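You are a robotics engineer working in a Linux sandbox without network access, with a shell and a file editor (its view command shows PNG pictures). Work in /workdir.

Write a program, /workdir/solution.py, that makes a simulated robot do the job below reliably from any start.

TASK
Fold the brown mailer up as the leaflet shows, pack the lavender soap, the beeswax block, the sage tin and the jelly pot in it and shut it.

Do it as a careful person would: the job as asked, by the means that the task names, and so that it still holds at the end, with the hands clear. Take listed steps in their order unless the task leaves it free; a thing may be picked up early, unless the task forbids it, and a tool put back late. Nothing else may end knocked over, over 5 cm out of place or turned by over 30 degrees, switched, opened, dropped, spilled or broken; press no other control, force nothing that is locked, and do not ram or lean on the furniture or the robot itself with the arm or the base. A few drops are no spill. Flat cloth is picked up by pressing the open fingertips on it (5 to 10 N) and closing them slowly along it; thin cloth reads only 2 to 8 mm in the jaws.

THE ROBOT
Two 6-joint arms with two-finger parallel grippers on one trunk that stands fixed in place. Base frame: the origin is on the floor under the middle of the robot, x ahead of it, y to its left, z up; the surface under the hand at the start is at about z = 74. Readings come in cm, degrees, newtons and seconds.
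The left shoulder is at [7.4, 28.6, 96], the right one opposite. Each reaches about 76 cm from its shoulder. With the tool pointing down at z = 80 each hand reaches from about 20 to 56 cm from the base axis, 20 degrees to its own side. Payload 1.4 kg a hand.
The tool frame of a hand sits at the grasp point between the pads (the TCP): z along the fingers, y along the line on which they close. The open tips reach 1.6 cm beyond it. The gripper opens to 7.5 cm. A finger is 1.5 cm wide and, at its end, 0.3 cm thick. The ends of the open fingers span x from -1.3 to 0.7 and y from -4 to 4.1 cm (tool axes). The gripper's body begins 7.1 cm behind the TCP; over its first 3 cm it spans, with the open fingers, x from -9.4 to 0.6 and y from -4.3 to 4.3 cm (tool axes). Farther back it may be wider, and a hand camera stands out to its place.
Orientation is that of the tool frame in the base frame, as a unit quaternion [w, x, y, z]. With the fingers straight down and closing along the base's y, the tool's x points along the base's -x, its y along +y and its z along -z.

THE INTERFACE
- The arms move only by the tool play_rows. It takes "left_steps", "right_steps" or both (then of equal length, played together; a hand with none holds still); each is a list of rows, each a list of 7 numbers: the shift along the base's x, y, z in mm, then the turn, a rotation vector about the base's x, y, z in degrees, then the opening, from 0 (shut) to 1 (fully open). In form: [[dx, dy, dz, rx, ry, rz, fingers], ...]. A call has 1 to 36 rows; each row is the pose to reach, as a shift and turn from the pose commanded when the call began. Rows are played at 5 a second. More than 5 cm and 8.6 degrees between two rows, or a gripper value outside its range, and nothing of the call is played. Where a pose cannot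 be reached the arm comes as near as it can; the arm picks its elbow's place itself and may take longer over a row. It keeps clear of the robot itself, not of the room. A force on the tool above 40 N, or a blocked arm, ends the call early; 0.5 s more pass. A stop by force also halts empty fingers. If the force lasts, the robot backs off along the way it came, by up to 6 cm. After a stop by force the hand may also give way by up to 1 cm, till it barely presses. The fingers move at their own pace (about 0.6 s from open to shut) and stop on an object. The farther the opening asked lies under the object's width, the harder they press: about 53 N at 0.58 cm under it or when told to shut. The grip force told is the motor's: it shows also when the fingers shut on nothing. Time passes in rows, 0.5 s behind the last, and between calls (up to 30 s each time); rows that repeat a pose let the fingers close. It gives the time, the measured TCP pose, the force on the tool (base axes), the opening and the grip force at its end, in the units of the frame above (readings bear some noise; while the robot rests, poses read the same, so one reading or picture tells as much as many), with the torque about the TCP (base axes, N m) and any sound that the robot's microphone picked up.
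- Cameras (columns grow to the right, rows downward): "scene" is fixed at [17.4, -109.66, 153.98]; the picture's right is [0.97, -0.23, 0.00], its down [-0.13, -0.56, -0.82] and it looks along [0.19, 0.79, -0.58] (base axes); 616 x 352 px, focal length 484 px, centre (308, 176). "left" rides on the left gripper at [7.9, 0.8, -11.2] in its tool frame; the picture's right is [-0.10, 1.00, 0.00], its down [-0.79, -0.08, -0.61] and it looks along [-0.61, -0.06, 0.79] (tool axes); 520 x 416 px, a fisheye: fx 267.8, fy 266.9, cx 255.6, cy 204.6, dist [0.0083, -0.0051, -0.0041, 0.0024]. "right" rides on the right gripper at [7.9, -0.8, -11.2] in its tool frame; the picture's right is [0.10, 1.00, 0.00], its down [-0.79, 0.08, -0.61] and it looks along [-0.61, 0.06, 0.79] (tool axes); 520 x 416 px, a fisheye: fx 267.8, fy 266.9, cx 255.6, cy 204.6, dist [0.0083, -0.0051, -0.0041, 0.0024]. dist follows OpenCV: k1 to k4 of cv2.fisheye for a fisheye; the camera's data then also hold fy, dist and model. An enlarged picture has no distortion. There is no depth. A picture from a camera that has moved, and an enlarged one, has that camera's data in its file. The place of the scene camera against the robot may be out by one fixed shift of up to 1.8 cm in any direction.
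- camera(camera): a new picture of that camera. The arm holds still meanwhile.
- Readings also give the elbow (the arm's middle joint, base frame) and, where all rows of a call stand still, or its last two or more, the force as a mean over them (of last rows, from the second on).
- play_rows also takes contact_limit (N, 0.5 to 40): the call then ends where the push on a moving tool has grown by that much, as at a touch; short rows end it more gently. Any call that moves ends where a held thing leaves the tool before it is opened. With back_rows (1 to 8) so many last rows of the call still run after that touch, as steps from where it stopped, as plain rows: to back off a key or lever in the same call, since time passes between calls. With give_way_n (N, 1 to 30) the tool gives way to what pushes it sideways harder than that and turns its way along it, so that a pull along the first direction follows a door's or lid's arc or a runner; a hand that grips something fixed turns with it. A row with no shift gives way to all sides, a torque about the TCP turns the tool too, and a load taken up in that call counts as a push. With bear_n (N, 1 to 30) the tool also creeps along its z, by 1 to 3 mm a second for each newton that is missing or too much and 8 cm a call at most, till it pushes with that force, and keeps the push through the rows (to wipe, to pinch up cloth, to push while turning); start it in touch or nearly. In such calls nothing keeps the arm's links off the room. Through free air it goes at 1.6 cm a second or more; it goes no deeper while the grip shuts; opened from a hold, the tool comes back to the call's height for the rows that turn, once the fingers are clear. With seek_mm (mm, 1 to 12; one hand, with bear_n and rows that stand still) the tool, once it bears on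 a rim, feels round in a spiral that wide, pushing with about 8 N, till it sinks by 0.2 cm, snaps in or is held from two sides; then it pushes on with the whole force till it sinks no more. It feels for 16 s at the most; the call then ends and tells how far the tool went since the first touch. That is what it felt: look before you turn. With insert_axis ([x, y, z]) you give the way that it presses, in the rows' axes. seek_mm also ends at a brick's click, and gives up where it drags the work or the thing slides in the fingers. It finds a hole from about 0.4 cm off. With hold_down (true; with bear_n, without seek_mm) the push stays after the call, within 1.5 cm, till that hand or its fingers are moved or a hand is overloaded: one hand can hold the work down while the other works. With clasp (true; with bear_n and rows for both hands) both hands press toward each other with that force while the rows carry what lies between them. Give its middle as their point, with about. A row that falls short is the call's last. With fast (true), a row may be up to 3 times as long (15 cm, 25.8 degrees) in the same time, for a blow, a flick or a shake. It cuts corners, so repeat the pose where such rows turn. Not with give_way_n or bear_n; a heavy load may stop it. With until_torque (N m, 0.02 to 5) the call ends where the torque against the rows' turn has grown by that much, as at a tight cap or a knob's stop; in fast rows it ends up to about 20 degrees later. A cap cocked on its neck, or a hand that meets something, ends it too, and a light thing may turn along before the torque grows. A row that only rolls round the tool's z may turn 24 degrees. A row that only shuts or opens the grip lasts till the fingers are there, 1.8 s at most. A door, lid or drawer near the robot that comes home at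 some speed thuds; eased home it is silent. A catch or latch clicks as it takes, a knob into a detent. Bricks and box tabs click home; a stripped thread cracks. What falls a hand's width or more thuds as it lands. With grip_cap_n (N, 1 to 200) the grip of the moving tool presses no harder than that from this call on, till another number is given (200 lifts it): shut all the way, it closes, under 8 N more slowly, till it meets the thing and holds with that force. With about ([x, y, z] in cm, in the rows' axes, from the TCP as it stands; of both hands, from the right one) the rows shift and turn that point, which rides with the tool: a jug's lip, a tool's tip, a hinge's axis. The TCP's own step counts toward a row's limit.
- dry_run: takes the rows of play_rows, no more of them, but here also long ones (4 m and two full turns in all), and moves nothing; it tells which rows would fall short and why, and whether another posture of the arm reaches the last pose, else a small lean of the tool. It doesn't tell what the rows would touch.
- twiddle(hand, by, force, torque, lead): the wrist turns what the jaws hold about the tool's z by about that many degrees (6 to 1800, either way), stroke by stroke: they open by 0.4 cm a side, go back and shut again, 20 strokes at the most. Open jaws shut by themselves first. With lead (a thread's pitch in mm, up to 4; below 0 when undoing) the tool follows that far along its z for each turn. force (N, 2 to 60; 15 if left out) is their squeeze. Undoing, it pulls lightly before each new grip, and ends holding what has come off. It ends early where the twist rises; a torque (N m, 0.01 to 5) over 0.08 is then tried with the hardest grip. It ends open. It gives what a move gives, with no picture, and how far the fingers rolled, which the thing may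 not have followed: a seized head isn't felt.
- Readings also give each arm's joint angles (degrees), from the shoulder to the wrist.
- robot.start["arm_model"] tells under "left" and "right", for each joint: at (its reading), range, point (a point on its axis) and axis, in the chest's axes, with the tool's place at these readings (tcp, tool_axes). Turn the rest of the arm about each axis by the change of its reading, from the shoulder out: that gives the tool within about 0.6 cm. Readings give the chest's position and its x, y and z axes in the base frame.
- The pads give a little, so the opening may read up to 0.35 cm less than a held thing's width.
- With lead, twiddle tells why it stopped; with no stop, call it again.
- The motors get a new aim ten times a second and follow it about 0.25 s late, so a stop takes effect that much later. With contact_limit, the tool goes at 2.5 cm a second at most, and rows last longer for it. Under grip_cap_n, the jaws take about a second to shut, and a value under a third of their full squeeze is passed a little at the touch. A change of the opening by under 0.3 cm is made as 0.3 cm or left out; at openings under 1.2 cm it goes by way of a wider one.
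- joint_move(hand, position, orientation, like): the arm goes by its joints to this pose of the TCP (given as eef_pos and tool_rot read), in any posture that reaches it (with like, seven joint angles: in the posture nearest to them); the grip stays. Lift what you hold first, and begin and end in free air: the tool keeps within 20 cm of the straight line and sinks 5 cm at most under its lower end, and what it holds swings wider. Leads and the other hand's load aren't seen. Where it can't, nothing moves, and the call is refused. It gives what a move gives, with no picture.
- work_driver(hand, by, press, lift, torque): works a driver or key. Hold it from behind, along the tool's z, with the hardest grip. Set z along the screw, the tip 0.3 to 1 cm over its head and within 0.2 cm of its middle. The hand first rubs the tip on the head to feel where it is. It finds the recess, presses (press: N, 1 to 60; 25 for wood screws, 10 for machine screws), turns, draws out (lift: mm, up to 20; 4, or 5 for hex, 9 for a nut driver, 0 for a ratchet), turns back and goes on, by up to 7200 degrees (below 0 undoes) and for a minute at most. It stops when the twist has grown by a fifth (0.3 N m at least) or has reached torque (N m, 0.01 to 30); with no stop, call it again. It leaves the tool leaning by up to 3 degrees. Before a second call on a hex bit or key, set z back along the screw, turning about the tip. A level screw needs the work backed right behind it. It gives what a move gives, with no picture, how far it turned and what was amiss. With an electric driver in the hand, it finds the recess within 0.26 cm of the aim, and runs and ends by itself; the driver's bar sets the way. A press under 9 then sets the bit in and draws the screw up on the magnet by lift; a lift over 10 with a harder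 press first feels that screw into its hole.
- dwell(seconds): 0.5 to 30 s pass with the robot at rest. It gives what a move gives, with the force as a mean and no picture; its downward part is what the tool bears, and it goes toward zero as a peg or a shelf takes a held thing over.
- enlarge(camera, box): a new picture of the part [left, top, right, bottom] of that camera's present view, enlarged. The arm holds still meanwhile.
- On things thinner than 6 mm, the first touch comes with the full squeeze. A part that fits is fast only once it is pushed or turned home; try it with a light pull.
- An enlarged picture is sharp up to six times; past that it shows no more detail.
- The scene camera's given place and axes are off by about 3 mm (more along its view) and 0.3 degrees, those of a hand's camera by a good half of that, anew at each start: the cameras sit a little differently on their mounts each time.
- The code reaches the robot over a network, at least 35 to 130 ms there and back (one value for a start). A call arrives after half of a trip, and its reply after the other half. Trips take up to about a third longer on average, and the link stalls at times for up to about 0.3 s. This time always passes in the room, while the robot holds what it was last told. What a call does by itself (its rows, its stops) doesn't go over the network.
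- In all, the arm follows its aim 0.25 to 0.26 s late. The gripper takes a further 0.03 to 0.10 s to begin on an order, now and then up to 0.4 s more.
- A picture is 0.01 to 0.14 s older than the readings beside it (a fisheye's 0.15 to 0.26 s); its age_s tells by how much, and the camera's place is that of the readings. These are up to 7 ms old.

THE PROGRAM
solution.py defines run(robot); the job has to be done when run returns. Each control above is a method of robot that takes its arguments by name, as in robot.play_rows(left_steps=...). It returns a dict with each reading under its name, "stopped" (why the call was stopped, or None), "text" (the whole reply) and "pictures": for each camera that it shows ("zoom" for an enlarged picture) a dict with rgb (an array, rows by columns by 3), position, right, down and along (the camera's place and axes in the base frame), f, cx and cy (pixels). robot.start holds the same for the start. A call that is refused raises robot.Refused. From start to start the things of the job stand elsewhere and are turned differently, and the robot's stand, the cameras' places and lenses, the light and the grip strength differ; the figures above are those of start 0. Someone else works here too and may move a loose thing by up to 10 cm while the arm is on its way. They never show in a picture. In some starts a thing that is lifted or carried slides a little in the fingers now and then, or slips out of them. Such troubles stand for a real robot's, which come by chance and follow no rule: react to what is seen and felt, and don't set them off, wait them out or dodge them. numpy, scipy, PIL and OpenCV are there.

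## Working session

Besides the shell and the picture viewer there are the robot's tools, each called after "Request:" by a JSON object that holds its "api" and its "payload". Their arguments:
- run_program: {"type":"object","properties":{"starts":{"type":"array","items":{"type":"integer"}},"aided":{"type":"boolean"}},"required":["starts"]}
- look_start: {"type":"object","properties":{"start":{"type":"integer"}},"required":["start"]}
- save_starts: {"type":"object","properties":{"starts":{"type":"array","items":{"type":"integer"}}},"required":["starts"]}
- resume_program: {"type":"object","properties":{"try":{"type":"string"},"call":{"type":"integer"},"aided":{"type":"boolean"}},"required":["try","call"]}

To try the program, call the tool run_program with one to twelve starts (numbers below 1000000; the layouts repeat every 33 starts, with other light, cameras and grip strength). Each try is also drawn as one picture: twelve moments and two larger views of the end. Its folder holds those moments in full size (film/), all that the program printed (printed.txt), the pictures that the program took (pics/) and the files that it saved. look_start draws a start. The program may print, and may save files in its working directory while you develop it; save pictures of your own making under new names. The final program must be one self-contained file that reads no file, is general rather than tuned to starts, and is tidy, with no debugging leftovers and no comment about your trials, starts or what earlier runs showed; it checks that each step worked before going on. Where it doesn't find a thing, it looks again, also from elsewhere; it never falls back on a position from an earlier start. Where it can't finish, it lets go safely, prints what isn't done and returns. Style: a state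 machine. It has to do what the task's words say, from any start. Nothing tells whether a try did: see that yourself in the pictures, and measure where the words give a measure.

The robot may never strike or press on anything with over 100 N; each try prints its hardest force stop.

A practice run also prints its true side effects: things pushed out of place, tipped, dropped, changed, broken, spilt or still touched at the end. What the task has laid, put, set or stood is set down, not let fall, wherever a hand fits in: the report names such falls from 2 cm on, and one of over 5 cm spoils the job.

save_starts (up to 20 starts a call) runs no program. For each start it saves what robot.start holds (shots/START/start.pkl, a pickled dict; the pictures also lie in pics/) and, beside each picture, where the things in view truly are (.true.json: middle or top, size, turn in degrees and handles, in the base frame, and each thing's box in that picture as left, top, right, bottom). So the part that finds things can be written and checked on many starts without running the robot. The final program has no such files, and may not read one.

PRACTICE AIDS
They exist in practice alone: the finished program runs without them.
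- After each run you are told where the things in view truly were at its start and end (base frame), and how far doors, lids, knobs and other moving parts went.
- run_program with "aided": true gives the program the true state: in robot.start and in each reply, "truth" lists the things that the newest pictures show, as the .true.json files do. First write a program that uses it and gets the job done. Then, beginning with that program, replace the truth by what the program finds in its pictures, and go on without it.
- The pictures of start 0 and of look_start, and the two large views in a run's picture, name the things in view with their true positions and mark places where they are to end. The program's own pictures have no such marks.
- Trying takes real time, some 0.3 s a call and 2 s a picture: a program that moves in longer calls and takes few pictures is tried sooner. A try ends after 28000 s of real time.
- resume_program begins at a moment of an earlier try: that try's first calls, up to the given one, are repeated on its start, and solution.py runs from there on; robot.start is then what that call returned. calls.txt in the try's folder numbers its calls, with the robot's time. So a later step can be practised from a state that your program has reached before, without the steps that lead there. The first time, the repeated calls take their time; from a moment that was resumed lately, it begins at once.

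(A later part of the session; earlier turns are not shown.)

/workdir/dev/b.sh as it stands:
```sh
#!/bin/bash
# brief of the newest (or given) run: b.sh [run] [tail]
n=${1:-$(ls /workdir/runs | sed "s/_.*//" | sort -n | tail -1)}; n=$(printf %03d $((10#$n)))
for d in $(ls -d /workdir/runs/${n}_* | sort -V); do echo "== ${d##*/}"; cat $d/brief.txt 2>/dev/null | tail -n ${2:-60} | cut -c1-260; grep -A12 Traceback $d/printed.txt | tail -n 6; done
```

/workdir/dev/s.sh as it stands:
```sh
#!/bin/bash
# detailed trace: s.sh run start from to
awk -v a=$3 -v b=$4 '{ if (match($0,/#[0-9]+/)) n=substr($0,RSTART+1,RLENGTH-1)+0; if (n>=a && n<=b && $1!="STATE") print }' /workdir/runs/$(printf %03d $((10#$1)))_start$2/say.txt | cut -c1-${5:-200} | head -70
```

Request:
{"api": "run_program", "payload": {"starts": [12,9,4,16,23,29], "aided": true}}

```text
start 12: the program ran to its end; ended at 452 s after 217 calls; force stops 0; side effects: none; picture: runs/081_start12/film.png
truly, at the start (base frame, cm): brown mailer middle [28.2, -0.6, 74.1], turned -64.0 degrees; lavender soap middle [50.8, -15.1, 75.2], turned 63.0 degrees; brown mailer inside top [28.6, -0.4, 74.3], turned -64.0 degrees; beeswax block middle [47.5, 32.8, 75.0], turned 177.0 degrees; sage tin middle [26.4, 39.2, 75.2], turned -132.0 degrees; jelly pot middle [20.7, -23.6, 75.9], turned -99.0 degrees; brown mailer left back ear middle [31.0, 14.5, 74.1], turned to 0.0 degrees (shut 90.0, open 0.0); brown mailer left lid wing middle [39.9, 17.5, 74.1], turned to 0.0 degrees (shut 90.0, open 0.0); brown mailer left wall top middle [20.9, 14.2, 74.1], turned to 0.0 degrees (shut 90.0, open 0.0); brown mailer left inner wall middle [19.3, 17.3, 74.1], turned to 0.0 degrees (shut 90.0, open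 0.0); brown mailer left outer wall middle [22.4, 11.1, 74.1], turned to 0.0 degrees (shut 90.0, open 0.0); brown mailer right front ear middle [25.4, -15.6, 74.1], turned to -0.0 degrees (shut 90.0, open 0.0); brown mailer front wall middle [19.9, -4.7, 74.1], turned to 0.0 degrees (shut 90.0, open 0.0); brown mailer right outer wall middle [34.0, -12.2, 74.1], turned to 0.0 degrees (shut 90.0, open 0.0); brown mailer lid middle [44.7, 7.6, 74.1], turned to -0.0 degrees (shut 90.0, open 0.0); brown mailer back wall middle [36.5, 3.6, 74.1], turned to -0.0 degrees (shut 90.0, open 0.0)
truly, at the end (base frame, cm): brown mailer middle [40.9, -0.5, 74.1], turned -87.0 degrees; lavender soap middle [45.1, -32.7, 75.2], turned -3.0 degrees; brown mailer inside top [41.3, -0.5, 74.3], turned -87.0 degrees; beeswax block middle [47.5, 32.8, 75.0], turned 177.0 degrees; sage tin middle [26.4, 39.2, 75.2], turned -132.0 degrees; jelly pot middle [20.7, -23.6, 75.9], turned -99.0 degrees; brown mailer left front ear middle [31.2, 11.3, 74.2], turned to 1.3 degrees (shut 90.0, open 0.0); brown mailer front wall middle [31.6, -0.9, 74.2], turned to 0.1 degrees (shut 90.0, open 0.0); brown mailer right lid wing middle [47.7, -11.2, 86.5], turned to 11.5 degrees (shut 90.0, open 0.0); brown mailer tuck flap middle [47.7, -0.2, 95.2], turned to -0.0 degrees (shut 90.0, open 0.0); brown mailer left outer wall middle [40.3, 12.5, 74.2], turned to 0.0 degrees (shut 90.0, open 0.0); brown mailer lid middle [47.7, -0.2, 86.4], turned to 6.4 degrees (shut 90.0, open 0.0); brown mailer left wall top middle [40.1, 16.0, 74.2], turned to 0.6 degrees (shut 90.0, open 0.0); brown mailer left inner wall middle [40.0, 19.4, 74.2], turned to 0.0 degrees (shut 90.0, open 0.0); brown mailer right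 front ear middle [32.3, -13.1, 74.2], turned to 1.2 degrees (shut 90.0, open 0.0); brown mailer left back ear middle [46.8, 12.0, 77.1], turned to -1.0 degrees (shut 90.0, open 0.0)
truly, parts that move: brown mailer left back ear turns from 90 (shut) to 0 (open) degrees: 0 at the start, -11.5 to 3.1 on the way, -1 at the end; brown mailer left lid wing turns from 90 (shut) to 0 (open) degrees: 0 at the start, -2.6 to 2.7 on the way, -1.2 at the end; brown mailer left wall top turns from 90 (shut) to 0 (open) degrees: 0 at the start, 0 to 0.6 on the way, 0.6 at the end; brown mailer left inner wall turns from 90 (shut) to 0 (open) degrees: 0 at the start, 0 to 0.1 on the way, 0 at the end; brown mailer left outer wall turns from 90 (shut) to 0 (open) degrees: 0 at the start, 0 to 3.3 on the way, 0 at the end; brown mailer right front ear turns from 90 (shut) to 0 (open) degrees: -0 at the start, -0 to 1.3 on the way, 1.2 at the end; brown mailer front wall turns from 90 (shut) to 0 (open) degrees: 0 at the start, 0 to 0.1 on the way, 0.1 at the end; brown mailer right outer wall turns from 90 (shut) to 0 (open) degrees: 0 at the start, -0.1 to 0.6 on the way, 0.6 at the end
back_wall: the left hand slid off the mailer
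front_wall: the left hand did not get to [26.3  5.  81.1]
front_wall: the left hand did not get to [26.2  5.  81.1]

start 9: the program ran to its end; ended at 1564 s after 728 calls; force stops 1, the hardest at 41 N; side effects: none; picture: runs/081_start9/film.png
truly, at the start (base frame, cm): brown mailer middle [38.7, 7.8, 74.1], turned -84.0 degrees; lavender soap middle [48.4, -24.3, 75.2], turned 118.0 degrees; brown mailer inside top [39.1, 7.9, 74.3], turned -84.0 degrees; beeswax block middle [63.6, 29.1, 75.0], turned 8.0 degrees; sage tin middle [36.7, 48.5, 75.2], turned 31.0 degrees; jelly pot middle [55.3, -7.4, 75.9], turned -92.0 degrees; brown mailer left front ear middle [28.3, 19.0, 74.1], turned to -0.0 degrees (shut 90.0, open 0.0); brown mailer left inner wall middle [36.6, 27.6, 74.1], turned to 0.0 degrees (shut 90.0, open 0.0); brown mailer left wall top middle [37.0, 24.2, 74.1], turned to 0.0 degrees (shut 90.0, open 0.0); brown mailer left outer wall middle [37.3, 20.8, 74.1], turned to 0.0 degrees (shut 90.0, open 0.0); brown mailer left back ear middle [46.5, 21.0, 74.1], turned to 0.0 degrees (shut 90.0, open 0.0); brown mailer front wall middle [29.5, 6.8, 74.1], turned to 0.0 degrees (shut 90.0, open 0.0); brown mailer back wall middle [48.0, 8.8, 74.1], turned to -0.0 degrees (shut 90.0, open 0.0); brown mailer left lid wing middle [56.0, 20.8, 74.1], turned to 0.0 degrees (shut 90.0, open 0.0); brown mailer right front ear middle [30.9, -5.3, 74.1], turned to -0.0 degrees (shut 90.0, open 0.0); brown mailer lid middle [57.1, 9.8, 74.1], turned to -0.0 degrees (shut 90.0, open 0.0)
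truly, at the end (base frame, cm): brown mailer middle [40.7, 0.5, 74.1], turned -90.0 degrees; lavender soap middle [45.2, -33.4, 75.2], turned 177.0 degrees; brown mailer inside top [41.1, 0.5, 74.3], turned -90.0 degrees; sage tin middle [36.7, 48.5, 75.2], turned 31.0 degrees; jelly pot middle [54.3, -30.1, 75.9], turned -93.0 degrees; brown mailer right back ear middle [44.6, -9.0, 77.6], turned to 89.7 degrees (shut 90.0, open 0.0); brown mailer right outer wall middle [40.6, -12.3, 75.4], turned to 23.2 degrees (shut 90.0, open 0.0); brown mailer front wall middle [34.1, 0.5, 77.2], turned to 82.2 degrees (shut 90.0, open 0.0); brown mailer right front ear middle [32.3, -11.0, 76.9], turned to -41.7 degrees (shut 90.0, open 0.0); brown mailer right inner wall middle [40.6, -13.9, 79.9], turned to 61.2 degrees (shut 90.0, open 0.0); brown mailer right wall top middle [40.6, -15.3, 76.9], turned to 35.9 degrees (shut 90.0, open 0.0); brown mailer back wall middle [47.4, 0.5, 77.3], turned to 80.2 degrees (shut 90.0, open 0.0); brown mailer right lid wing middle [47.4, -10.5, 86.5], turned to 13.5 degrees (shut 90.0, open 0.0); brown mailer lid middle [48.0, 0.5, 86.4], turned to 9.4 degrees (shut 90.0, open 0.0); brown mailer left back ear middle [44.7, 9.6, 77.6], turned to 96.9 degrees (shut 90.0, open 0.0); brown mailer left front ear middle [32.5, 12.2, 76.9], turned to -38.9 degrees (shut 90.0, open 0.0)
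truly, parts that move: brown mailer left front ear turns from 90 (shut) to 0 (open) degrees: -0 at the start, -73.9 to 1.4 on the way, -38.9 at the end; brown mailer left inner wall turns from 90 (shut) to 0 (open) degrees: 0 at the start, 0 to 0.1 on the way, 0 at the end; brown mailer left wall top turns from 90 (shut) to 0 (open) degrees: 0 at the start, 0 to 0.4 on the way, 0.4 at the end; brown mailer left outer wall turns from 90 (shut) to 0 (open) degrees: 0 at the start, 0 to 3.4 on the way, 0 at the end; brown mailer left back ear turns from 90 (shut) to 0 (open) degrees: 0 at the start, -7.9 to 161.8 on the way, 96.9 at the end; brown mailer front wall turns from 90 (shut) to 0 (open) degrees: 0 at the start, 0 to 161.1 on the way, 82.2 at the end; brown mailer back wall turns from 90 (shut) to 0 (open) degrees: -0 at the start, -0 to 82.9 on the way, 80.2 at the end; brown mailer left lid wing turns from 90 (shut) to 0 (open) degrees: 0 at the start, 0 to 2.9 on the way, 1.1 at the end
clear: the right hand did not get to [ 32.7 -33.9  78.8]
clear: the jelly pot is not in the fingers
front_wall: the left hand did not get to [27.   7.  81.1]
front_wall: the left hand did not get to [26.9  7.2 81.1]
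ears: the left hand slid off the mailer
side_walls: the mailer is not where it was
side_walls: the mailer is not where it was

start 4: the program ran to its end; ended at 1692 s after 729 calls; force stops 1, the hardest at 40 N; side effects: none; picture: runs/081_start4/film.png
truly, at the start (base frame, cm): brown mailer middle [36.3, 2.7, 74.1], turned -119.0 degrees; lavender soap middle [51.8, -26.1, 75.2], turned -149.0 degrees; brown mailer inside top [36.6, 2.5, 74.3], turned -119.0 degrees; beeswax block middle [57.2, 25.9, 75.0], turned 178.0 degrees; sage tin middle [36.0, 27.5, 75.2], turned 27.0 degrees; jelly pot middle [40.6, -36.4, 75.9], turned 4.0 degrees; brown mailer right back ear middle [38.4, -12.4, 74.1], turned to 0.0 degrees (shut 90.0, open 0.0); brown mailer right wall top middle [28.3, -11.7, 74.1], turned to 0.0 degrees (shut 90.0, open 0.0); brown mailer right inner wall middle [26.7, -14.7, 74.1], turned to 0.0 degrees (shut 90.0, open 0.0); brown mailer right outer wall middle [30.0, -8.7, 74.1], turned to 0.0 degrees (shut 90.0, open 0.0); brown mailer right lid wing middle [47.2, -15.9, 74.1], turned to 0.0 degrees (shut 90.0, open 0.0); brown mailer back wall middle [44.5, -1.8, 74.1], turned to -0.0 degrees (shut 90.0, open 0.0); brown mailer right front ear middle [22.4, -3.6, 74.1], turned to -0.0 degrees (shut 90.0, open 0.0); brown mailer lid middle [52.5, -6.2, 74.1], turned to -0.0 degrees (shut 90.0, open 0.0); brown mailer front wall middle [28.2, 7.2, 74.1], turned to 0.0 degrees (shut 90.0, open 0.0); brown mailer tuck flap middle [60.1, -10.4, 74.1], turned to -0.0 degrees (shut 90.0, open 0.0)
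truly, at the end (base frame, cm): brown mailer middle [34.5, 3.0, 74.1], turned -123.0 degrees; lavender soap middle [51.8, -26.1, 75.2], turned -149.0 degrees; brown mailer inside top [34.8, 2.8, 74.3], turned -123.0 degrees; beeswax block middle [57.2, 25.9, 75.0], turned 178.0 degrees; sage tin middle [41.7, 32.8, 75.2], turned -89.0 degrees; jelly pot middle [40.6, -36.4, 75.9], turned 4.0 degrees; brown mailer tuck flap middle [48.7, -6.1, 92.3], turned to -0.0 degrees (shut 90.0, open 0.0); brown mailer right lid wing middle [39.2, -13.2, 84.6], turned to 0.2 degrees (shut 90.0, open 0.0); brown mailer lid middle [45.1, -3.9, 84.5], turned to 7.0 degrees (shut 90.0, open 0.0); brown mailer right inner wall middle [27.5, -7.8, 82.5], turned to 34.1 degrees (shut 90.0, open 0.0); brown mailer right back ear middle [34.2, -7.9, 78.2], turned to 93.5 degrees (shut 90.0, open 0.0); brown mailer left lid wing middle [51.1, 5.4, 84.7], turned to 1.0 degrees (shut 90.0, open 0.0); brown mailer left front ear middle [36.6, 12.7, 77.3], turned to 93.2 degrees (shut 90.0, open 0.0); brown mailer left back ear middle [44.5, 8.1, 78.2], turned to 86.2 degrees (shut 90.0, open 0.0); brown mailer right wall top middle [26.9, -8.7, 79.3], turned to 27.3 degrees (shut 90.0, open 0.0); brown mailer front wall middle [29.3, 6.4, 77.3], turned to 88.2 degrees (shut 90.0, open 0.0)
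truly, parts that move: brown mailer right back ear turns from 90 (shut) to 0 (open) degrees: 0 at the start, -16 to 156.2 on the way, 93.5 at the end; brown mailer right wall top turns from 90 (shut) to 0 (open) degrees: 0 at the start, 0 to 51.8 on the way, 27.3 at the end; brown mailer right inner wall turns from 90 (shut) to 0 (open) degrees: 0 at the start, 0 to 62.9 on the way, 34.1 at the end; brown mailer right outer wall turns from 90 (shut) to 0 (open) degrees: 0 at the start, -0.2 to 91.2 on the way, 50.2 at the end; brown mailer right lid wing turns from 90 (shut) to 0 (open) degrees: 0 at the start, -11.5 to 6.6 on the way, 0.2 at the end; brown mailer back wall turns from 90 (shut) to 0 (open) degrees: -0 at the start, -0 to 85.9 on the way, 54.5 at the end; brown mailer right front ear turns from 90 (shut) to 0 (open) degrees: -0 at the start, -28 to 152 on the way, 90.9 at the end; brown mailer lid turns from 90 (shut) to 0 (open) degrees: -0 at the start, -4.2 to 19.1 on the way, 7 at the end
side_walls: the mailer is not where it was
side_walls: the mailer is not where it was

start 16: the program ran to its end; ended at 963 s after 462 calls; force stops 1, the hardest at 42 N; side effects: none; picture: runs/081_start16/film.png
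truly, at the start (base frame, cm): brown mailer middle [45.9, -11.4, 74.1], turned -58.0 degrees; lavender soap middle [60.3, -34.1, 75.2], turned -179.0 degrees; brown mailer inside top [46.2, -11.2, 74.3], turned -58.0 degrees; beeswax block middle [52.3, 19.6, 75.0], turned -169.0 degrees; sage tin middle [36.7, 20.5, 75.2], turned 5.0 degrees; jelly pot middle [46.7, -43.0, 75.9], turned -78.0 degrees; brown mailer left inner wall middle [35.2, 5.4, 74.1], turned to 0.0 degrees (shut 90.0, open 0.0); brown mailer left wall top middle [37.0, 2.5, 74.1], turned to 0.0 degrees (shut 90.0, open 0.0); brown mailer left front ear middle [31.6, -6.0, 74.1], turned to -0.0 degrees (shut 90.0, open 0.0); brown mailer left outer wall middle [38.9, -0.4, 74.1], turned to 0.0 degrees (shut 90.0, open 0.0); brown mailer front wall middle [38.1, -16.4, 74.1], turned to 0.0 degrees (shut 90.0, open 0.0); brown mailer left back ear middle [47.1, 3.9, 74.1], turned to 0.0 degrees (shut 90.0, open 0.0); brown mailer right front ear middle [44.7, -26.6, 74.1], turned to -0.0 degrees (shut 90.0, open 0.0); brown mailer left lid wing middle [55.6, 7.9, 74.1], turned to 0.0 degrees (shut 90.0, open 0.0); brown mailer right outer wall middle [52.9, -22.3, 74.1], turned to 0.0 degrees (shut 90.0, open 0.0); brown mailer back wall middle [53.8, -6.4, 74.1], turned to -0.0 degrees (shut 90.0, open 0.0)
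truly, at the end (base frame, cm): brown mailer middle [42.4, -0.3, 74.1], turned -83.0 degrees; lavender soap middle [38.6, -36.2, 75.2], turned 166.0 degrees; brown mailer inside top [42.8, -0.2, 74.3], turned -83.0 degrees; sage tin middle [42.6, 33.1, 75.2], turned -95.0 degrees; jelly pot middle [46.7, -43.0, 75.9], turned -78.0 degrees; brown mailer tuck flap middle [48.1, 0.4, 95.2], turned to -0.0 degrees (shut 90.0, open 0.0); brown mailer right lid wing middle [49.9, -10.5, 86.5], turned to 1.4 degrees (shut 90.0, open 0.0); brown mailer lid middle [48.7, 0.5, 86.4], turned to 9.8 degrees (shut 90.0, open 0.0); brown mailer right front ear middle [36.6, -13.0, 77.2], turned to -25.9 degrees (shut 90.0, open 0.0); brown mailer right back ear middle [47.2, -9.4, 77.4], turned to 87.8 degrees (shut 90.0, open 0.0); brown mailer front wall middle [36.4, -1.0, 77.3], turned to 92.2 degrees (shut 90.0, open 0.0); brown mailer right outer wall middle [43.9, -13.2, 74.2], turned to 0.2 degrees (shut 90.0, open 0.0); brown mailer back wall middle [48.8, 0.5, 77.3], turned to 84.3 degrees (shut 90.0, open 0.0); brown mailer right wall top middle [44.3, -16.6, 74.2], turned to 0.9 degrees (shut 90.0, open 0.0); brown mailer right inner wall middle [44.7, -20.0, 74.3], turned to 0.1 degrees (shut 90.0, open 0.0); brown mailer left lid wing middle [47.5, 11.4, 86.5], turned to -1.0 degrees (shut 90.0, open 0.0)
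truly, parts that move: brown mailer left inner wall turns from 90 (shut) to 0 (open) degrees: 0 at the start, 0 to 1.3 on the way, 0.9 at the end; brown mailer left wall top turns from 90 (shut) to 0 (open) degrees: 0 at the start, 0 to 1.3 on the way, 0.8 at the end; brown mailer left front ear turns from 90 (shut) to 0 (open) degrees: -0 at the start, -57.3 to 154.3 on the way, 92.2 at the end; brown mailer left outer wall turns from 90 (shut) to 0 (open) degrees: 0 at the start, -0.1 to 0.8 on the way, -0 at the end; brown mailer front wall turns from 90 (shut) to 0 (open) degrees: 0 at the start, 0 to 156.2 on the way, 92.2 at the end; brown mailer left back ear turns from 90 (shut) to 0 (open) degrees: 0 at the start, -11.7 to 151.3 on the way, 90.3 at the end; brown mailer right front ear turns from 90 (shut) to 0 (open) degrees: -0 at the start, -57.3 to 1.4 on the way, -25.9 at the end; brown mailer left lid wing turns from 90 (shut) to 0 (open) degrees: 0 at the start, -4.8 to 7.3 on the way, -1 at the end
front_wall: the right hand did not get to [28.3 -8.1 81.1]
ears: the mailer is not where it was
side_walls: the hands find no room
side_walls: the hands find no room

start 23: the program ran to its end; ended at 140 s after 82 calls; force stops 0; side effects: none; picture: runs/081_start23/film.png
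truly, at the start (base frame, cm): brown mailer middle [35.3, -15.4, 74.1], turned -112.0 degrees; lavender soap middle [25.7, -41.4, 75.2], turned 22.0 degrees; brown mailer inside top [35.7, -15.5, 74.3], turned -112.0 degrees; beeswax block middle [39.9, 25.6, 75.0], turned -90.0 degrees; sage tin middle [29.8, 12.2, 75.2], turned -129.0 degrees; jelly pot middle [44.0, -43.4, 75.9], turned -57.0 degrees; brown mailer left front ear middle [31.5, -0.6, 74.1], turned to -0.0 degrees (shut 90.0, open 0.0); brown mailer right wall top middle [29.0, -30.6, 74.1], turned to 0.0 degrees (shut 90.0, open 0.0); brown mailer right outer wall middle [30.3, -27.4, 74.1], turned to 0.0 degrees (shut 90.0, open 0.0); brown mailer right inner wall middle [27.7, -33.8, 74.1], turned to 0.0 degrees (shut 90.0, open 0.0); brown mailer right front ear middle [22.1, -23.2, 74.1], turned to -0.0 degrees (shut 90.0, open 0.0); brown mailer front wall middle [26.7, -11.8, 74.1], turned to 0.0 degrees (shut 90.0, open 0.0); brown mailer right back ear middle [39.1, -30.2, 74.1], turned to 0.0 degrees (shut 90.0, open 0.0); brown mailer left outer wall middle [40.2, -3.4, 74.1], turned to 0.0 degrees (shut 90.0, open 0.0); brown mailer left wall top middle [41.6, -0.1, 74.1], turned to 0.0 degrees (shut 90.0, open 0.0); brown mailer left inner wall middle [42.9, 3.0, 74.1], turned to 0.0 degrees (shut 90.0, open 0.0)
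truly, at the end (base frame, cm): brown mailer middle [35.3, -15.4, 74.1], turned -112.0 degrees; lavender soap middle [25.7, -41.4, 75.2], turned 22.0 degrees; brown mailer inside top [35.7, -15.5, 74.3], turned -112.0 degrees; beeswax block middle [39.9, 25.6, 75.0], turned -90.0 degrees; sage tin middle [29.8, 12.2, 75.2], turned -129.0 degrees; jelly pot middle [35.7, -50.6, 75.9], turned -173.0 degrees; brown mailer right outer wall middle [30.3, -27.4, 74.1], turned to 0.0 degrees (shut 90.0, open 0.0); brown mailer front wall middle [26.7, -11.8, 74.1], turned to 0.0 degrees (shut 90.0, open 0.0); brown mailer right front ear middle [22.1, -23.2, 74.1], turned to -0.0 degrees (shut 90.0, open 0.0); brown mailer right wall top middle [29.0, -30.6, 74.1], turned to 0.0 degrees (shut 90.0, open 0.0); brown mailer right back ear middle [39.1, -30.2, 74.1], turned to 0.0 degrees (shut 90.0, open 0.0); brown mailer back wall middle [43.9, -18.9, 74.1], turned to -0.0 degrees (shut 90.0, open 0.0); brown mailer right inner wall middle [27.7, -33.8, 74.1], turned to 0.0 degrees (shut 90.0, open 0.0); brown mailer left outer wall middle [40.2, -3.4, 74.1], turned to 0.0 degrees (shut 90.0, open 0.0); brown mailer left front ear middle [31.5, -0.6, 74.1], turned to -0.0 degrees (shut 90.0, open 0.0); brown mailer right lid wing middle [48.2, -32.7, 74.1], turned to 0.0 degrees (shut 90.0, open 0.0)
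truly, parts that move: brown mailer left front ear turns from 90 (shut) to 0 (open) degrees: -0 at the start, -0 to -0 on the way, -0 at the end; brown mailer right wall top turns from 90 (shut) to 0 (open) degrees: 0 at the start, 0 to 0 on the way, 0 at the end; brown mailer right outer wall turns from 90 (shut) to 0 (open) degrees: 0 at the start, 0 to 0 on the way, 0 at the end; brown mailer right inner wall turns from 90 (shut) to 0 (open) degrees: 0 at the start, 0 to 0 on the way, 0 at the end; brown mailer right front ear turns from 90 (shut) to 0 (open) degrees: -0 at the start, -0 to -0 on the way, -0 at the end; brown mailer front wall turns from 90 (shut) to 0 (open) degrees: 0 at the start, 0 to 0 on the way, 0 at the end; brown mailer right back ear turns from 90 (shut) to 0 (open) degrees: 0 at the start, 0 to 0 on the way, 0 at the end; brown mailer left outer wall turns from 90 (shut) to 0 (open) degrees: 0 at the start, 0 to 0 on the way, 0 at the end
clear: no hand can carry the lavender soap
clear: no hand can carry the lavender soap
clear: no hand can carry the lavender soap
clear: no hand can carry the lavender soap

start 29: the program ran to its end; ended at 433 s after 218 calls; force stops 0; side effects: none; picture: runs/081_start29/film.png
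truly, at the start (base frame, cm): brown mailer middle [27.7, 7.2, 74.1], turned -79.0 degrees; lavender soap middle [38.1, -22.2, 75.2], turned 122.0 degrees; brown mailer inside top [28.1, 7.3, 74.3], turned -79.0 degrees; beeswax block middle [37.1, 30.0, 75.0], turned -161.0 degrees; sage tin middle [43.1, 41.3, 75.2], turned -169.0 degrees; jelly pot middle [27.0, -23.2, 75.9], turned -4.0 degrees; brown mailer right wall top middle [30.9, -9.0, 74.1], turned to 0.0 degrees (shut 90.0, open 0.0); brown mailer right outer wall middle [30.2, -5.5, 74.1], turned to 0.0 degrees (shut 90.0, open 0.0); brown mailer right inner wall middle [31.6, -12.3, 74.1], turned to 0.0 degrees (shut 90.0, open 0.0); brown mailer left back ear middle [34.4, 21.0, 74.1], turned to 0.0 degrees (shut 90.0, open 0.0); brown mailer right back ear middle [39.1, -3.0, 74.1], turned to 0.0 degrees (shut 90.0, open 0.0); brown mailer left wall top middle [24.6, 23.4, 74.1], turned to 0.0 degrees (shut 90.0, open 0.0); brown mailer left inner wall middle [23.9, 26.8, 74.1], turned to 0.0 degrees (shut 90.0, open 0.0); brown mailer left lid wing middle [43.8, 21.6, 74.1], turned to 0.0 degrees (shut 90.0, open 0.0); brown mailer left outer wall middle [25.3, 20.0, 74.1], turned to 0.0 degrees (shut 90.0, open 0.0); brown mailer right front ear middle [21.1, -6.6, 74.1], turned to -0.0 degrees (shut 90.0, open 0.0)
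truly, at the end (base frame, cm): brown mailer middle [40.1, 0.5, 74.1], turned -89.0 degrees; lavender soap middle [50.4, -29.6, 75.2], turned 180.0 degrees; brown mailer inside top [40.5, 0.5, 74.3], turned -89.0 degrees; beeswax block middle [47.1, 33.2, 75.0], turned -177.0 degrees; sage tin middle [43.1, 41.3, 75.2], turned -169.0 degrees; jelly pot middle [41.7, -32.9, 75.9], turned -40.0 degrees; brown mailer left front ear middle [30.7, 12.6, 74.2], turned to 1.3 degrees (shut 90.0, open 0.0); brown mailer front wall middle [30.9, 0.3, 74.2], turned to 0.0 degrees (shut 90.0, open 0.0); brown mailer right lid wing middle [45.8, -10.4, 86.5], turned to 13.7 degrees (shut 90.0, open 0.0); brown mailer tuck flap middle [46.1, 0.6, 95.2], turned to -1.4 degrees (shut 90.0, open 0.0); brown mailer lid middle [46.2, 0.6, 86.4], turned to 1.5 degrees (shut 90.0, open 0.0); brown mailer left outer wall middle [39.9, 13.5, 74.2], turned to 0.2 degrees (shut 90.0, open 0.0); brown mailer left wall top middle [39.8, 17.0, 74.2], turned to 0.5 degrees (shut 90.0, open 0.0); brown mailer left inner wall middle [39.8, 20.4, 74.2], turned to 0.1 degrees (shut 90.0, open 0.0); brown mailer left lid wing middle [45.9, 11.7, 86.5], turned to 1.3 degrees (shut 90.0, open 0.0); brown mailer right back ear middle [47.4, -11.4, 77.2], turned to -18.7 degrees (shut 90.0, open 0.0)
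truly, parts that move: brown mailer right wall top turns from 90 (shut) to 0 (open) degrees: 0 at the start, 0 to 1.3 on the way, 1.3 at the end; brown mailer right outer wall turns from 90 (shut) to 0 (open) degrees: 0 at the start, -0.1 to 0.1 on the way, 0.1 at the end; brown mailer right inner wall turns from 90 (shut) to 0 (open) degrees: 0 at the start, 0 to 1.1 on the way, 1.1 at the end; brown mailer left back ear turns from 90 (shut) to 0 (open) degrees: 0 at the start, -37.2 to 3.2 on the way, -18.8 at the end; brown mailer right back ear turns from 90 (shut) to 0 (open) degrees: 0 at the start, -37.2 to 29.5 on the way, -18.7 at the end; brown mailer left wall top turns from 90 (shut) to 0 (open) degrees: 0 at the start, 0 to 0.5 on the way, 0.5 at the end; brown mailer left inner wall turns from 90 (shut) to 0 (open) degrees: 0 at the start, 0 to 0.1 on the way, 0.1 at the end; brown mailer left lid wing turns from 90 (shut) to 0 (open) degrees: 0 at the start, 0 to 2.8 on the way, 1.3 at the end
front_wall: the left hand did not get to [26.7  6.  81.1]
front_wall: the left hand did not get to [26.6  6.1 81.1]
```

```bash
cd /workdir/dev; ./b.sh
```

```text
== 081_start4
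#0 survey | BOX 36.3 2.7 -29
#15 clear | TIN [41.7 32.8 75.2]
#36 back_wall flick_ear:r | beR 5
#55 back_wall flick_ear:r | beR 17
#68 back_wall pry:r | back 25
#99 back_wall bend:back | back 39
#116 back_wall bend:back | back 85 lid 8 beR -2
#135 front_wall haul scoop_front:l | BOX 43.1 0.7 -10 front 40 back 76
#180 front_wall haul bend:front | BOX 42.1 0.3 -5 front 89 feL -14 feR -14(b0)
#218 ears bend:feR | front 81 feR 91
#239 ears bend:beR | back 34 beR 71
#254 ears bend:beR | beR 94
#271 ears bend:feL | feL 94
#293 ears bend:beL | back 39 beL 86
#306 side_walls bend:front | front 89
#325 side_walls bend:back | back 54
#344 side_walls raise_flap:r | oR 37
#362 side_walls roll:r=0 press_home:r !! #380 Tro the mailer is not where it was @ watch<approach<press_home | oR 71(b90) tR 38(b90) iR 37(b90)
#380 recover | oR 52(b85) tR 24(b90) iR 25(b90) feR 91(b96)
#392 side_walls bend:back | BOX 41.3 0.5 -8 oR 52(b97) tR 24(b90) iR 24(b90) feR 91(b97)
#408 side_walls roll:r=0 press_home:r=0 | oR 40(b95) tR 19(b90) iR 20(b90) feR 88(b96) beR 88
#441 side_walls bend:back | oR 40(b95) tR 19(b90) iR 20(b90) feR 88(b96)
#459 side_walls roll:r=0 press_home:r=0 | oR 40(b94) tR 19(b92) iR 20(b90) feR 88(b96)
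#488 side_walls bend:back | oR 40(b94) tR 19(b94) iR 20(b90) feR 88(b96)
#507 side_walls roll:r=0 press_home:r=0 | oR 40(b87) tR 19(b92) iR 20(b90) feR 87(b96) beR 84(b90)
#538 side_walls bend:back | oR 40(b87) tR 19(b91) iR 20(b90) feR 87(b96)
#557 side_walls roll:r=0 press_home:r=0 | tR 24(b27) iR 25
#593 side_walls bend:back | tR 24(b12) iR 25(b38)
#609 side_walls roll:r=0 press_home:r=0 | oR 52(b44) tR 24(b48) iR 34(b133) feR 91(b88) beR 94(b90)
#644 side_walls bend:back | BOX 40.3 0.7 -11 oR 52(b44) tR 24(b48) iR 34(b133)
#664 side_walls roll:r=0 press_home:r=0 | oR 52(b45) tR 27(b50) iR 34(b131)
#700 side_walls bend:back !! #718 Tro the mailer is not where it was @ watch<gauge | BOX 34.5 3.0 -33 boxerr[5.7 -2.4 21.5] oR 52(b45) tR 27(b50) iR 34(b131)
#718 recover | tR 27(b12) iR 34(b51)
#729 side_walls roll:r !! #729 NoR the hands find no room @ choose<prepare<roll | tR 27(b12) iR 34(b51)
END #729 cpu 239 real 2424
== 081_start9
#0 survey | BOX 38.7 7.8 6
#16 clear | SOAP [45.2 -33.4 75.2]
#38 clear !! #52 Tro the right hand did not get to [ 32.7 -33.9  78.8] @ bring<set_down | POT [54.7 -14.4 75.9] err[-0.5 7.5 0.]
#52 recover !! #52 Tro the jelly pot is not in the fingers @ check_grip | 
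#52 recover | 
#64 clear | POT [54.3 -30.1 75.9]
#102 back_wall flick_ear:r | beR 7
#119 back_wall pry:r | back 18
#156 back_wall bend:back | back 35 wR 16
#177 back_wall bend:back | back 83 lid 10 beR -2
#197 front_wall haul scoop_front:l !! #217 Tro the left hand did not get to [27.   7.  81.1] @ bring<scoop_front | BOX 40.7 0.6 -2
#217 recover | 
#228 front_wall scoop_front:l !! #230 Tro the left hand did not get to [26.9  7.2 81.1] @ bring<scoop_front | 
#230 recover | 
#242 front_wall scoop_front:l | BOX 42.0 0.9 -12 front 20 back 74
#283 front_wall haul scoop_front:l | BOX 41.1 0.4 -10 front 56(b47) wR 11
#339 front_wall haul bend:front | BOX 41.3 -0.5 -3 front 97 feL -42(b0) feR -42(b0)
#383 ears bend:feL | front 92 feL -42(b180) feR -42(b0)
#405 ears bend:beL | back 59 feL -42(b180) beL 67 feR -42(b0)
#420 ears bend:beL | feL -42(b180) beL 97 feR -42(b0)
#433 ears bend:feR | BOX 44.0 2.9 -5 front 82 feL -42(b182) feR -40(b93)
#462 ears haul bend:beR !! #485 Tro the left hand slid off the mailer @ check_hold<bear_down<hold<prepare<bend<crease | BOX 41.3 0.3 0 back 64 feL -39(b182) feR -40(b93)
#485 recover | feL -39(b182) feR -40(b93)
#497 ears bend:beR | back 68 feL -39(b181) feR -40(b181) beR 90
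#523 side_walls bend:front | front 97 feL -39(b181) feR -40(b181)
#541 side_walls bend:back | back 81 feL -39(b181) feR -40(b181)
#559 side_walls raise_flap:r | front 92 feL -39(b181) oR 36 feR -42(b181)
#582 side_walls roll:r=0 press_home:r=0 | front 84(b91) feL -39(b181) oR 52 tR 39 iR 67 feR -42(b181)
#615 side_walls bend:back !! #636 Tro the mailer is not where it was @ watch<inspect<gauge | front 84(b91) feL -39(b181) feR -42(b181)
#636 recover | feL -39(b181) tR 39(b71) feR -42(b181)
#648 side_walls roll:r=0 press_home:r=0 | feL -39(b182) oR 12(b1) tR 26(b125) iR 48(b133) feR -42(b183)
#681 side_walls bend:back | feL -39(b182) oR 24(b6) tR 36(b124) iR 61(b116) feR -42(b183)
#700 side_walls raise_flap:r !! #714 Tro the mailer is not where it was @ watch<approach<prepare<flick<raise_flap | feL -39(b182) oR 24(b6) tR 36(b124) iR 61(b116) feR -42(b183)
#714 recover | feL -39(b182) oR 23(b6) tR 36(b124) iR 61(b116) feR -42(b183)
#726 side_walls bend:front !! #728 Tro the mailer is not where it was @ watch<hold<prepare<bend | feL -39(b182) oR 23(b6) tR 36(b124) iR 61(b116) feR -42(b183)
END #728 cpu 185 real 2071
== 081_start12
#0 survey | BOX 28.2 -0.6 26
#14 clear | SOAP [45.1 -32.7 75.2]
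#37 back_wall flick_ear:r | beR 11
#56 back_wall pry:r | BOX 27.5 0.3 25 back 23 wR 0(b-7)
#92 back_wall bend:back | back 38 wR 12
#113 back_wall bend:back haul | BOX 34.8 -2.5 24
#134 back_wall bend:back !! #141 Tro the left hand slid off the mailer @ check_hold<bear_down<hold<prepare<bend<crease | 
#141 recover | 
#152 back_wall bend:back | back 84(b89) lid 7(b1) beR -2
#170 front_wall haul scoop_front:l !! #189 Tro the left hand did not get to [26.3  5.  81.1] @ bring<scoop_front | BOX 40.9 -0.5 3
#189 recover | 
#199 front_wall scoop_front:l !! #201 Tro the left hand did not get to [26.2  5.  81.1] @ bring<scoop_front | 
#201 recover | 
#212 front_wall scoop_front:l !! #214 Tro the left hand did not get to [26.1  5.  81.1] @ bring<scoop_front | 
END #214 cpu 47 real 566
== 081_start16
#0 survey | BOX 45.9 -11.4 32
#14 clear | SOAP [38.6 -36.2 75.2]
#42 clear | TIN [42.6 33.1 75.2]
#66 clear | BLOCK [54.1 32.7 75.]
#92 back_wall flick_ear:l | 
#113 back_wall flick_ear:l | beL 16
#128 back_wall pry:l | back 20
#163 back_wall bend:back | back 39
#181 back_wall bend:back | back 84(b87) lid 10(b6) beL -2
#200 front_wall haul scoop_front:r !! #220 Tro the right hand did not get to [28.3 -8.1 81.1] @ bring<scoop_front | BOX 41.8 -1.0 6
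#220 recover | 
#231 front_wall scoop_front:r | BOX 43.3 -1.0 12 front 42 back 76
#261 front_wall haul bend:front | BOX 42.4 -0.7 5 front 93 feL -30(b0) feR -30(b0)
#297 ears bend:feL | front 84 feL 92 feR -30(b0)
#317 ears bend:beL | back 70 beL 90 feR -30(b0)
#332 ears bend:feR !! #353 Tro the mailer is not where it was @ watch<gauge | BOX 46.2 4.1 25 boxerr[-4.3 -4.3 -20.2] front 79(b84) feR -27(b108)
#353 recover | feR -27(b108)
#365 ears haul bend:beR | BOX 42.2 -0.4 5 feR -26(b108) beR 88
#402 side_walls bend:front | front 92 feR -26(b179)
#422 side_walls bend:back | back 84 feR -26(b180)
#439 side_walls raise_flap:r !! #439 NoR the hands find no room @ choose<prepare<flick<raise_flap | feR -26(b180)
#439 recover | feR -26(b180)
#451 side_walls raise_flap:l !! #451 NoR the hands find no room @ choose<prepare<flick<raise_flap | feR -26(b180)
#451 recover | feR -26(b180)
#462 side_walls raise_flap:l !! #462 NoR the hands find no room @ choose<prepare<flick<raise_flap | feR -26(b180)
END #462 cpu 93 real 1335
== 081_start23
#0 survey | BOX 35.3 -15.4 -22
#14 clear | POT [35.7 -50.6 75.9]
#38 clear !! #38 Tro no hand can carry the lavender soap @ take_up | 
#38 recover | 
#49 clear !! #49 Tro no hand can carry the lavender soap @ take_up | 
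#49 recover | 
#60 clear !! #60 Tro no hand can carry the lavender soap @ take_up | 
#60 recover | 
#71 clear !! #71 Tro no hand can carry the lavender soap @ take_up | 
#71 recover | 
#82 clear !! #82 Tro no hand can carry the lavender soap @ take_up | 
END #82 cpu 11 real 124
== 081_start29
#0 survey | BOX 27.7 7.2 11
#14 clear | BLOCK [47.1 33.2 75.]
#34 clear | POT [41.7 -32.9 75.9]
#57 clear | SOAP [50.4 -29.6 75.2]
#79 back_wall flick_ear:r | beR 9
#99 back_wall pry:r | back 16
#135 back_wall bend:back | back 36 wR 14
#153 back_wall bend:back | back 90 beL -19(b0) beR -19
#174 front_wall haul scoop_front:l !! #191 Tro the left hand did not get to [26.7  6.  81.1] @ bring<scoop_front | BOX 40.1 0.5 1 beL -19(b0)
#191 recover | beL -19(b0)
#201 front_wall scoop_front:l !! #203 Tro the left hand did not get to [26.6  6.1 81.1] @ bring<scoop_front | beL -19(b0)
#203 recover | beL -19(b0)
#214 front_wall scoop_front:l !! #215 Tro the left hand did not get to [26.8  6.2 81.1] @ bring<scoop_front | beL -19(b0)
END #215 cpu 35 real 565
```

```bash
cd /workdir/dev
./s.sh 81 4 239 254 150 | grep -v "look l"; echo; ./s.sh 81 9 405 420 150 | grep -v "look r"; echo;  ./s.sh 81 9 360 378 150 | grep -v look; echo; ./s.sh 81 4 152 178 150 | grep -v look
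```

```text
   #239 look r 0.64 [41.5  0.3] -5.1 frontearR 92~2(91)
   #243 look r 0.7 [41.7  0.4] -5.0 
#244 bend<crease r[8.9 -13.5 2.1] lag[-0.2 0.2 -0.3] F[-1 0 1] w0.0 | 
#245 bend r[3.6 -6.2 2.3] lag[0.3 0.2 0.1] F[-4 0 1] w0.0 | backearR 118 back 36
#246 bend r[4.1 -5.9 2.4] lag[0.1 0.2 0.] F[-4 -1 2] w0.0 | backearR 122 back 27
#248 bend r[3. -11.5 2.2] lag[0.4 0. 0.6] F[-1 0 -2] w0.0 | backearR 71 back 34
#249 reach_for<bend r[2.2 -14.8 4.4] lag[-0. 0. 0.4] F[2 0 -2] w0.0 | 
   #250 look r 0.8 [41.6  0.3] -5.0 back 34~1(34) backearR 71~1(71)
   #252 look r 0.78 [41.5  0.3] -5.0 backearR 71~35(71)
   #254 look r 0.77 [41.8  0.3] -5.1 backearR 72~1(71)
#239 ears bend:beR | back 34 beR 71
   plan plan_push<choose<bend r 0.1 0s (31 58 c-177) (31 58 c-177) [  4.7 -15.5   5.8]
#254 ears bend:beR | beR 94
   plan plan_push<choose<bend l 0.8 1s (28 -11 c-101) (-5 -29 c-100) [-10.9  13.2   5.2]
   plan plan_hold<choose<bend r 0.1 1s (-5 8 c-159) (-5 8 c-159) [-0.2 -2.8  0.3]

   #405 look l 0.65 [41.3 -0.2] -2.4 frontearL 180~1(-42) frontearR -0~0(-42)
   #410 look l 0.76 [41.2 -0.2] -2.7 frontearR -0~0(-42)
#411 bend<crease l[8.9 14. 1.2] lag[-0.2 -0.3 0.3] F[-4 -1 1] w0.0 | 
#412 bend l[3.3 6.6 1.7] lag[1. -0.6 0.8] F[-5 5 3] w0.0 | backearL 136
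#413 bend l[3.5 6.6 1.] lag[1.5 -1.1 1.5] F[-6 6 4] w0.0 | backearL 142 front 94
#414 bend l[3.8 6.4 0.8] lag[1.7 -1.1 1.4] F[-7 6 5] w0.0 | BOX 41.5 -0.7 -4 t0 backearL 135 back 67
#416 bend l[4.1 11.7 3.3] lag[-0.2 -0.1 0.1] F[-2 0 0] w0.0 | backearL 67 back 53
#417 reach_for<bend l[2.4 14.4 5.2] lag[-0.4 0.2 0.2] F[2 -1 -2] w0.0 | 
   #418 look l 0.78 [41.4 -0.1] -4.4 back 59~1(?) frontearL 180~1(-42) backearL 67~1(67) frontearR -0~0(-42)
#419 TRAVEL left True back 59
   #420 look l 0.76 [41.4 -0.1] -4.4 tuck 1~2(?) backearL 68~1(67) frontearR -0~0(-42)
#405 ears bend:beL | back 59 feL -42(b180) beL 67 feR -42(b0)
   plan plan_push<choose<bend l 0.2 0s (42 -55 c-144) (42 -55 c-144) [ 3.1 15.7  5.2]
#420 ears bend:beL | feL -42(b180) beL 97 feR -42(b0)
   plan plan_push<choose<bend r 0.3 1s (17 10 c119) (-5 29 c122) [ -8.9 -13.8   6. ]
   plan plan_hold<choose<bend l 0.3 1s (17 -10 c-178) (17 -10 c-178) [0.6 2.7 0.5]

#363 touch_down<hold r[-1.1 -14.5 1.2] lag[0.6 0.7 -0.] F[-1 0 1] w0.0 | 
#366 touch_down<hold r[-1.2 -14.4 0.2] lag[0.8 0.6 0.1] F[1 0 3] w0.0 | 
#367 bear_down<hold r[-1.2 -14.8 -0.1] lag[0. 0.4 0.5] F[0 0 26] w0.0 | 
#373 bend<crease l[-10.8 -3. 1.9] lag[0.2 -0.4 0.2] F[0 2 1] w0.0 | 
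#374 bend l[-3. -3.6 3.5] lag[0.2 0. -1.] F[-10 3 11] w0.0 | frontearR -7 front 141 frontearL -6
#375 bend l[-2.9 -3.6 3.2] lag[0.7 0.1 -1.4] F[-11 6 17] w0.0 | frontearR -14 front 144 frontearL -14
#376 bend l[-2.7 -3.5 3.] lag[0.9 0.4 -1.8] F[-12 2 20] w0.0 | frontearR -21 front 147 frontearL -21
#377 bend l[-2.7 -3.5 2.9] lag[1. 0.6 -1.6] F[-10 1 20] w0.0 | frontearR -26 frontearL -26

#158 scoop_front<front_wall l[-12.4 5.8 3.9] lag[0.2 -0.1 0.] F[-1 0 1] w7.5 | 
   plan plan_twist<plan_haul<s r 0.0 0s (0 55 c-88) (0 55 c-88) [  6.5 -15.4  14. ]
#161 twist<seize<scoop_fron r[6.6 -11.1 11.2] lag[0. 0.2 -0.2] F[0 0 0] w3.0 | 
#163 grip<seize<scoop_front r[6.8 -10.9 11.] lag[-0.2 0. 0.1] F[-1 -1 1] w0.2 | wingR 1 backearR -2
#164 scoop_front<front_wall r[8.7 -11.1 17.8] lag[-0.1 0.2 0.2] F[-4 0 0] w0.2 | BOX 42.4 0.1 -4 t8 lid 5 back 70
#165 scoop_front<front_wall l[-6.9 5.9 3.9] lag[0.3 -0.1 0.1] F[-1 2 2] w7.5 | BOX 41.8 0.1 -4 t7
#167 scoop_front<front_wall r[8.7 -10.9 11.1] lag[-0.2 -0. -0.3] F[-1 0 2] w0.2 | BOX 42.3 0.6 -4 t10
#168 grip<release<scoop_fro r[8.7 -10.9 11.] lag[-0.2 -0. -0.3] F[0 0 1] w2.0 | 
#169 reach_for<release<scoo r[9. -17.1 14.8] lag[0. 0. 0.2] F[-2 0 -1] w2.0 | back 81
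#171 scoop_front<front_wall r[1.1 -3.8 1.3] lag[-0.3 0. -0.8] F[0 0 4] w0.0 | BOX 42.7 0.7 -7 t7 front 3
#172 scoop_front<front_wall r[1.1 -3.8 0.4] lag[-0.3 -0. 0.1] F[1 1 12] w0.0 | BOX 43.0 0.8 -9 t0 front 11 back 76
#173 bear_down<scoop_front r[0.6 -4.3 -0.4] lag[0.5 0.5 0.8] F[2 1 28] w0.0 | 
#174 scoop_front l[-3.7 6.7 5.2] lag[0.3 -0.4 0.4] F[-6 1 2] w2.4 | front 81
#175 scoop_front l[-8. 6.1 5.3] lag[-0.3 0.2 -0.3] F[2 0 0] w2.4 | front 42
#176 reach_for<scoop_front l[-10.6 6. 8.1] lag[-0.2 0.3 -0.2] F[1 -2 -1] w2.4 | 
#177 let_go<scoop_front r[0.4 -4.7 1.8] lag[0.2 0.4 0.7] F[0 0 -1] w0.0 | 
```

```bash
cd /workdir/dev && ./s.sh 81 12 134 141 150 | grep -v look; ./s.sh 81 12 186 189 250 | grep -v look;  ./s.sh 81 9 478 485 150 | grep -v look; echo; ./s.sh 81 16 233 258 150 | grep -v look
```

```text
#137 touch_down<hold l[1.4 12.5 4.] lag[-0.4 1.3 -2.7] F[0 0 1] w0.0 | 
#140 touch_down<hold l[0.7 13.2 2.7] lag[0.2 0.6 -2.3] F[0 1 0] w0.0 | 
#141 bear_down<hold l[-1.7 21.5 0.7] lag[2.4 -8.3 1.9] F[-1 0 0] w0.0 | 
#134 back_wall bend:back !! #141 Tro the left hand slid off the mailer @ check_hold<bear_down<hold<prepare<bend<crease | 
#141 recover | 
   plan plan_push<choose<bend r 4.7 0s (50 57 c160) (10 57 c-178) [ 19.1 -17.7   5.7]
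   plan plan_push<choose<bend l 29.2 0s (-20 -57 c177) (-20 -57 c177) [19.4 17.6  5.4]
   plan plan_push<choose<bend r 0.6 0s (50 57 c160) (10 57 c-178) [ 17.1 -17.7   4.3]
   plan plan_hold<choose<bend l 2.4 1s (-16 -26 c-142) (-16 -26 c-142) [-0.2 13.8  0.6]
   plan plan_push<choose<bend l 1.7 0s (-10 -57 c175) (-20 -57 c177) [17.5 17.6  4.1]
   plan plan_hold<choose<bend r 0.5 1s (5 29 c143) (5 29 c143) [ -0.3 -13.8   0.6]
#189 TRAVEL left False left hand out of reach, approached as far as the arm can: row 10 (row 10: the arm would me
#189 recover | 
#478 TRAVEL right True frontearL -39
#481 touch_down<hold l[6.5 -3.2 7.6] lag[-6. 5.9 -6.3] F[0 0 1] w0.0 | 
#484 touch_down<hold l[5.6 -2.1 5.7] lag[-5.1 4.8 -5.4] F[1 0 1] w0.0 | 
#485 bear_down<hold l[3.3 -0.7 3.4] lag[2.4 -1.5 2.4] F[-2 2 1] w0.0 | 
#485 recover | feL -39(b182) feR -40(b93)
   plan plan_push<choose<bend r 1.6 1s (0 50 c-166) (42 55 c144) [  9.  -16.6   3.9]
   plan plan_hold<choose<bend l 0.3 1s (17 -10 c160) (17 -10 c160) [0.5 2.7 0.5]

#237 scoop_front<front_wall r[-12.5 -5.9 3.7] lag[0.3 0.2 0.2] F[-1 -2 2] w7.5 | 
   plan plan_twist<plan_haul<s l 0.0 0s (0 -54 c84) (0 -54 c84) [ 6.6 15.4 14. ]
#240 twist<seize<scoop_fron l[6.5 10.9 10.9] lag[0.1 0. -0.2] F[0 1 2] w3.1 | 
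#243 grip<seize<scoop_front l[6.6 11. 10.7] lag[0. -0.1 0.1] F[-2 1 3] w0.2 | 
#244 scoop_front<front_wall l[8. 11.1 18.2] lag[-0.1 -0.1 0.2] F[-4 -1 -1] w0.2 | BOX 42.2 -0.6 4 t11 lid 7 back 69
#245 scoop_front<front_wall r[-6.9 -6.2 3.7] lag[0.4 0.5 0.4] F[-2 -1 2] w7.5 | BOX 42.2 -0.6 6 t11
#248 scoop_front<front_wall l[8.2 11. 10.8] lag[-0.3 -0. -0.2] F[0 1 2] w0.2 | BOX 42.6 -1.0 6 t12 back 91
#249 grip<release<scoop_fro l[8.3 10.9 10.8] lag[-0.4 0.1 -0.2] F[0 1 2] w2.0 | back 87
#250 reach_for<release<scoo l[8.3 17.2 14.2] lag[0.1 -0. 0.6] F[0 0 -1] w2.0 | BOX 42.6 -0.8 8 t12 back 79
#252 scoop_front<front_wall l[1.2 3.5 1.5] lag[-0.4 0.3 -1.] F[0 1 5] w0.0 | BOX 43.1 -1.0 11 t8 front 4
#253 scoop_front<front_wall l[1.1 3.6 0.6] lag[-0.3 0.2 -0.1] F[-2 0 14] w0.0 | BOX 43.2 -1.0 11 t2 front 15 back 77
#254 bear_down<scoop_front l[0.6 4.2 -0.4] lag[0.5 -0.5 1.] F[0 0 28] w0.0 | BOX 43.2 -1.0 11 t0 front 18
#255 scoop_front r[-3.6 -6.8 5.1] lag[0.3 0.5 0.5] F[-5 -2 2] w2.4 | front 84
#256 scoop_front r[-7.9 -6.1 5.3] lag[-0.4 -0.1 -0.3] F[1 0 0] w2.4 | front 44
#257 reach_for<scoop_front r[-10.6 -6.2 8.1] lag[-0.1 -0.1 -0.1] F[1 1 -2] w2.4 | front 42
#258 let_go<scoop_front l[0.4 4.5 2.] lag[0.2 -0.3 0.6] F[0 0 -2] w0.0 | 
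```

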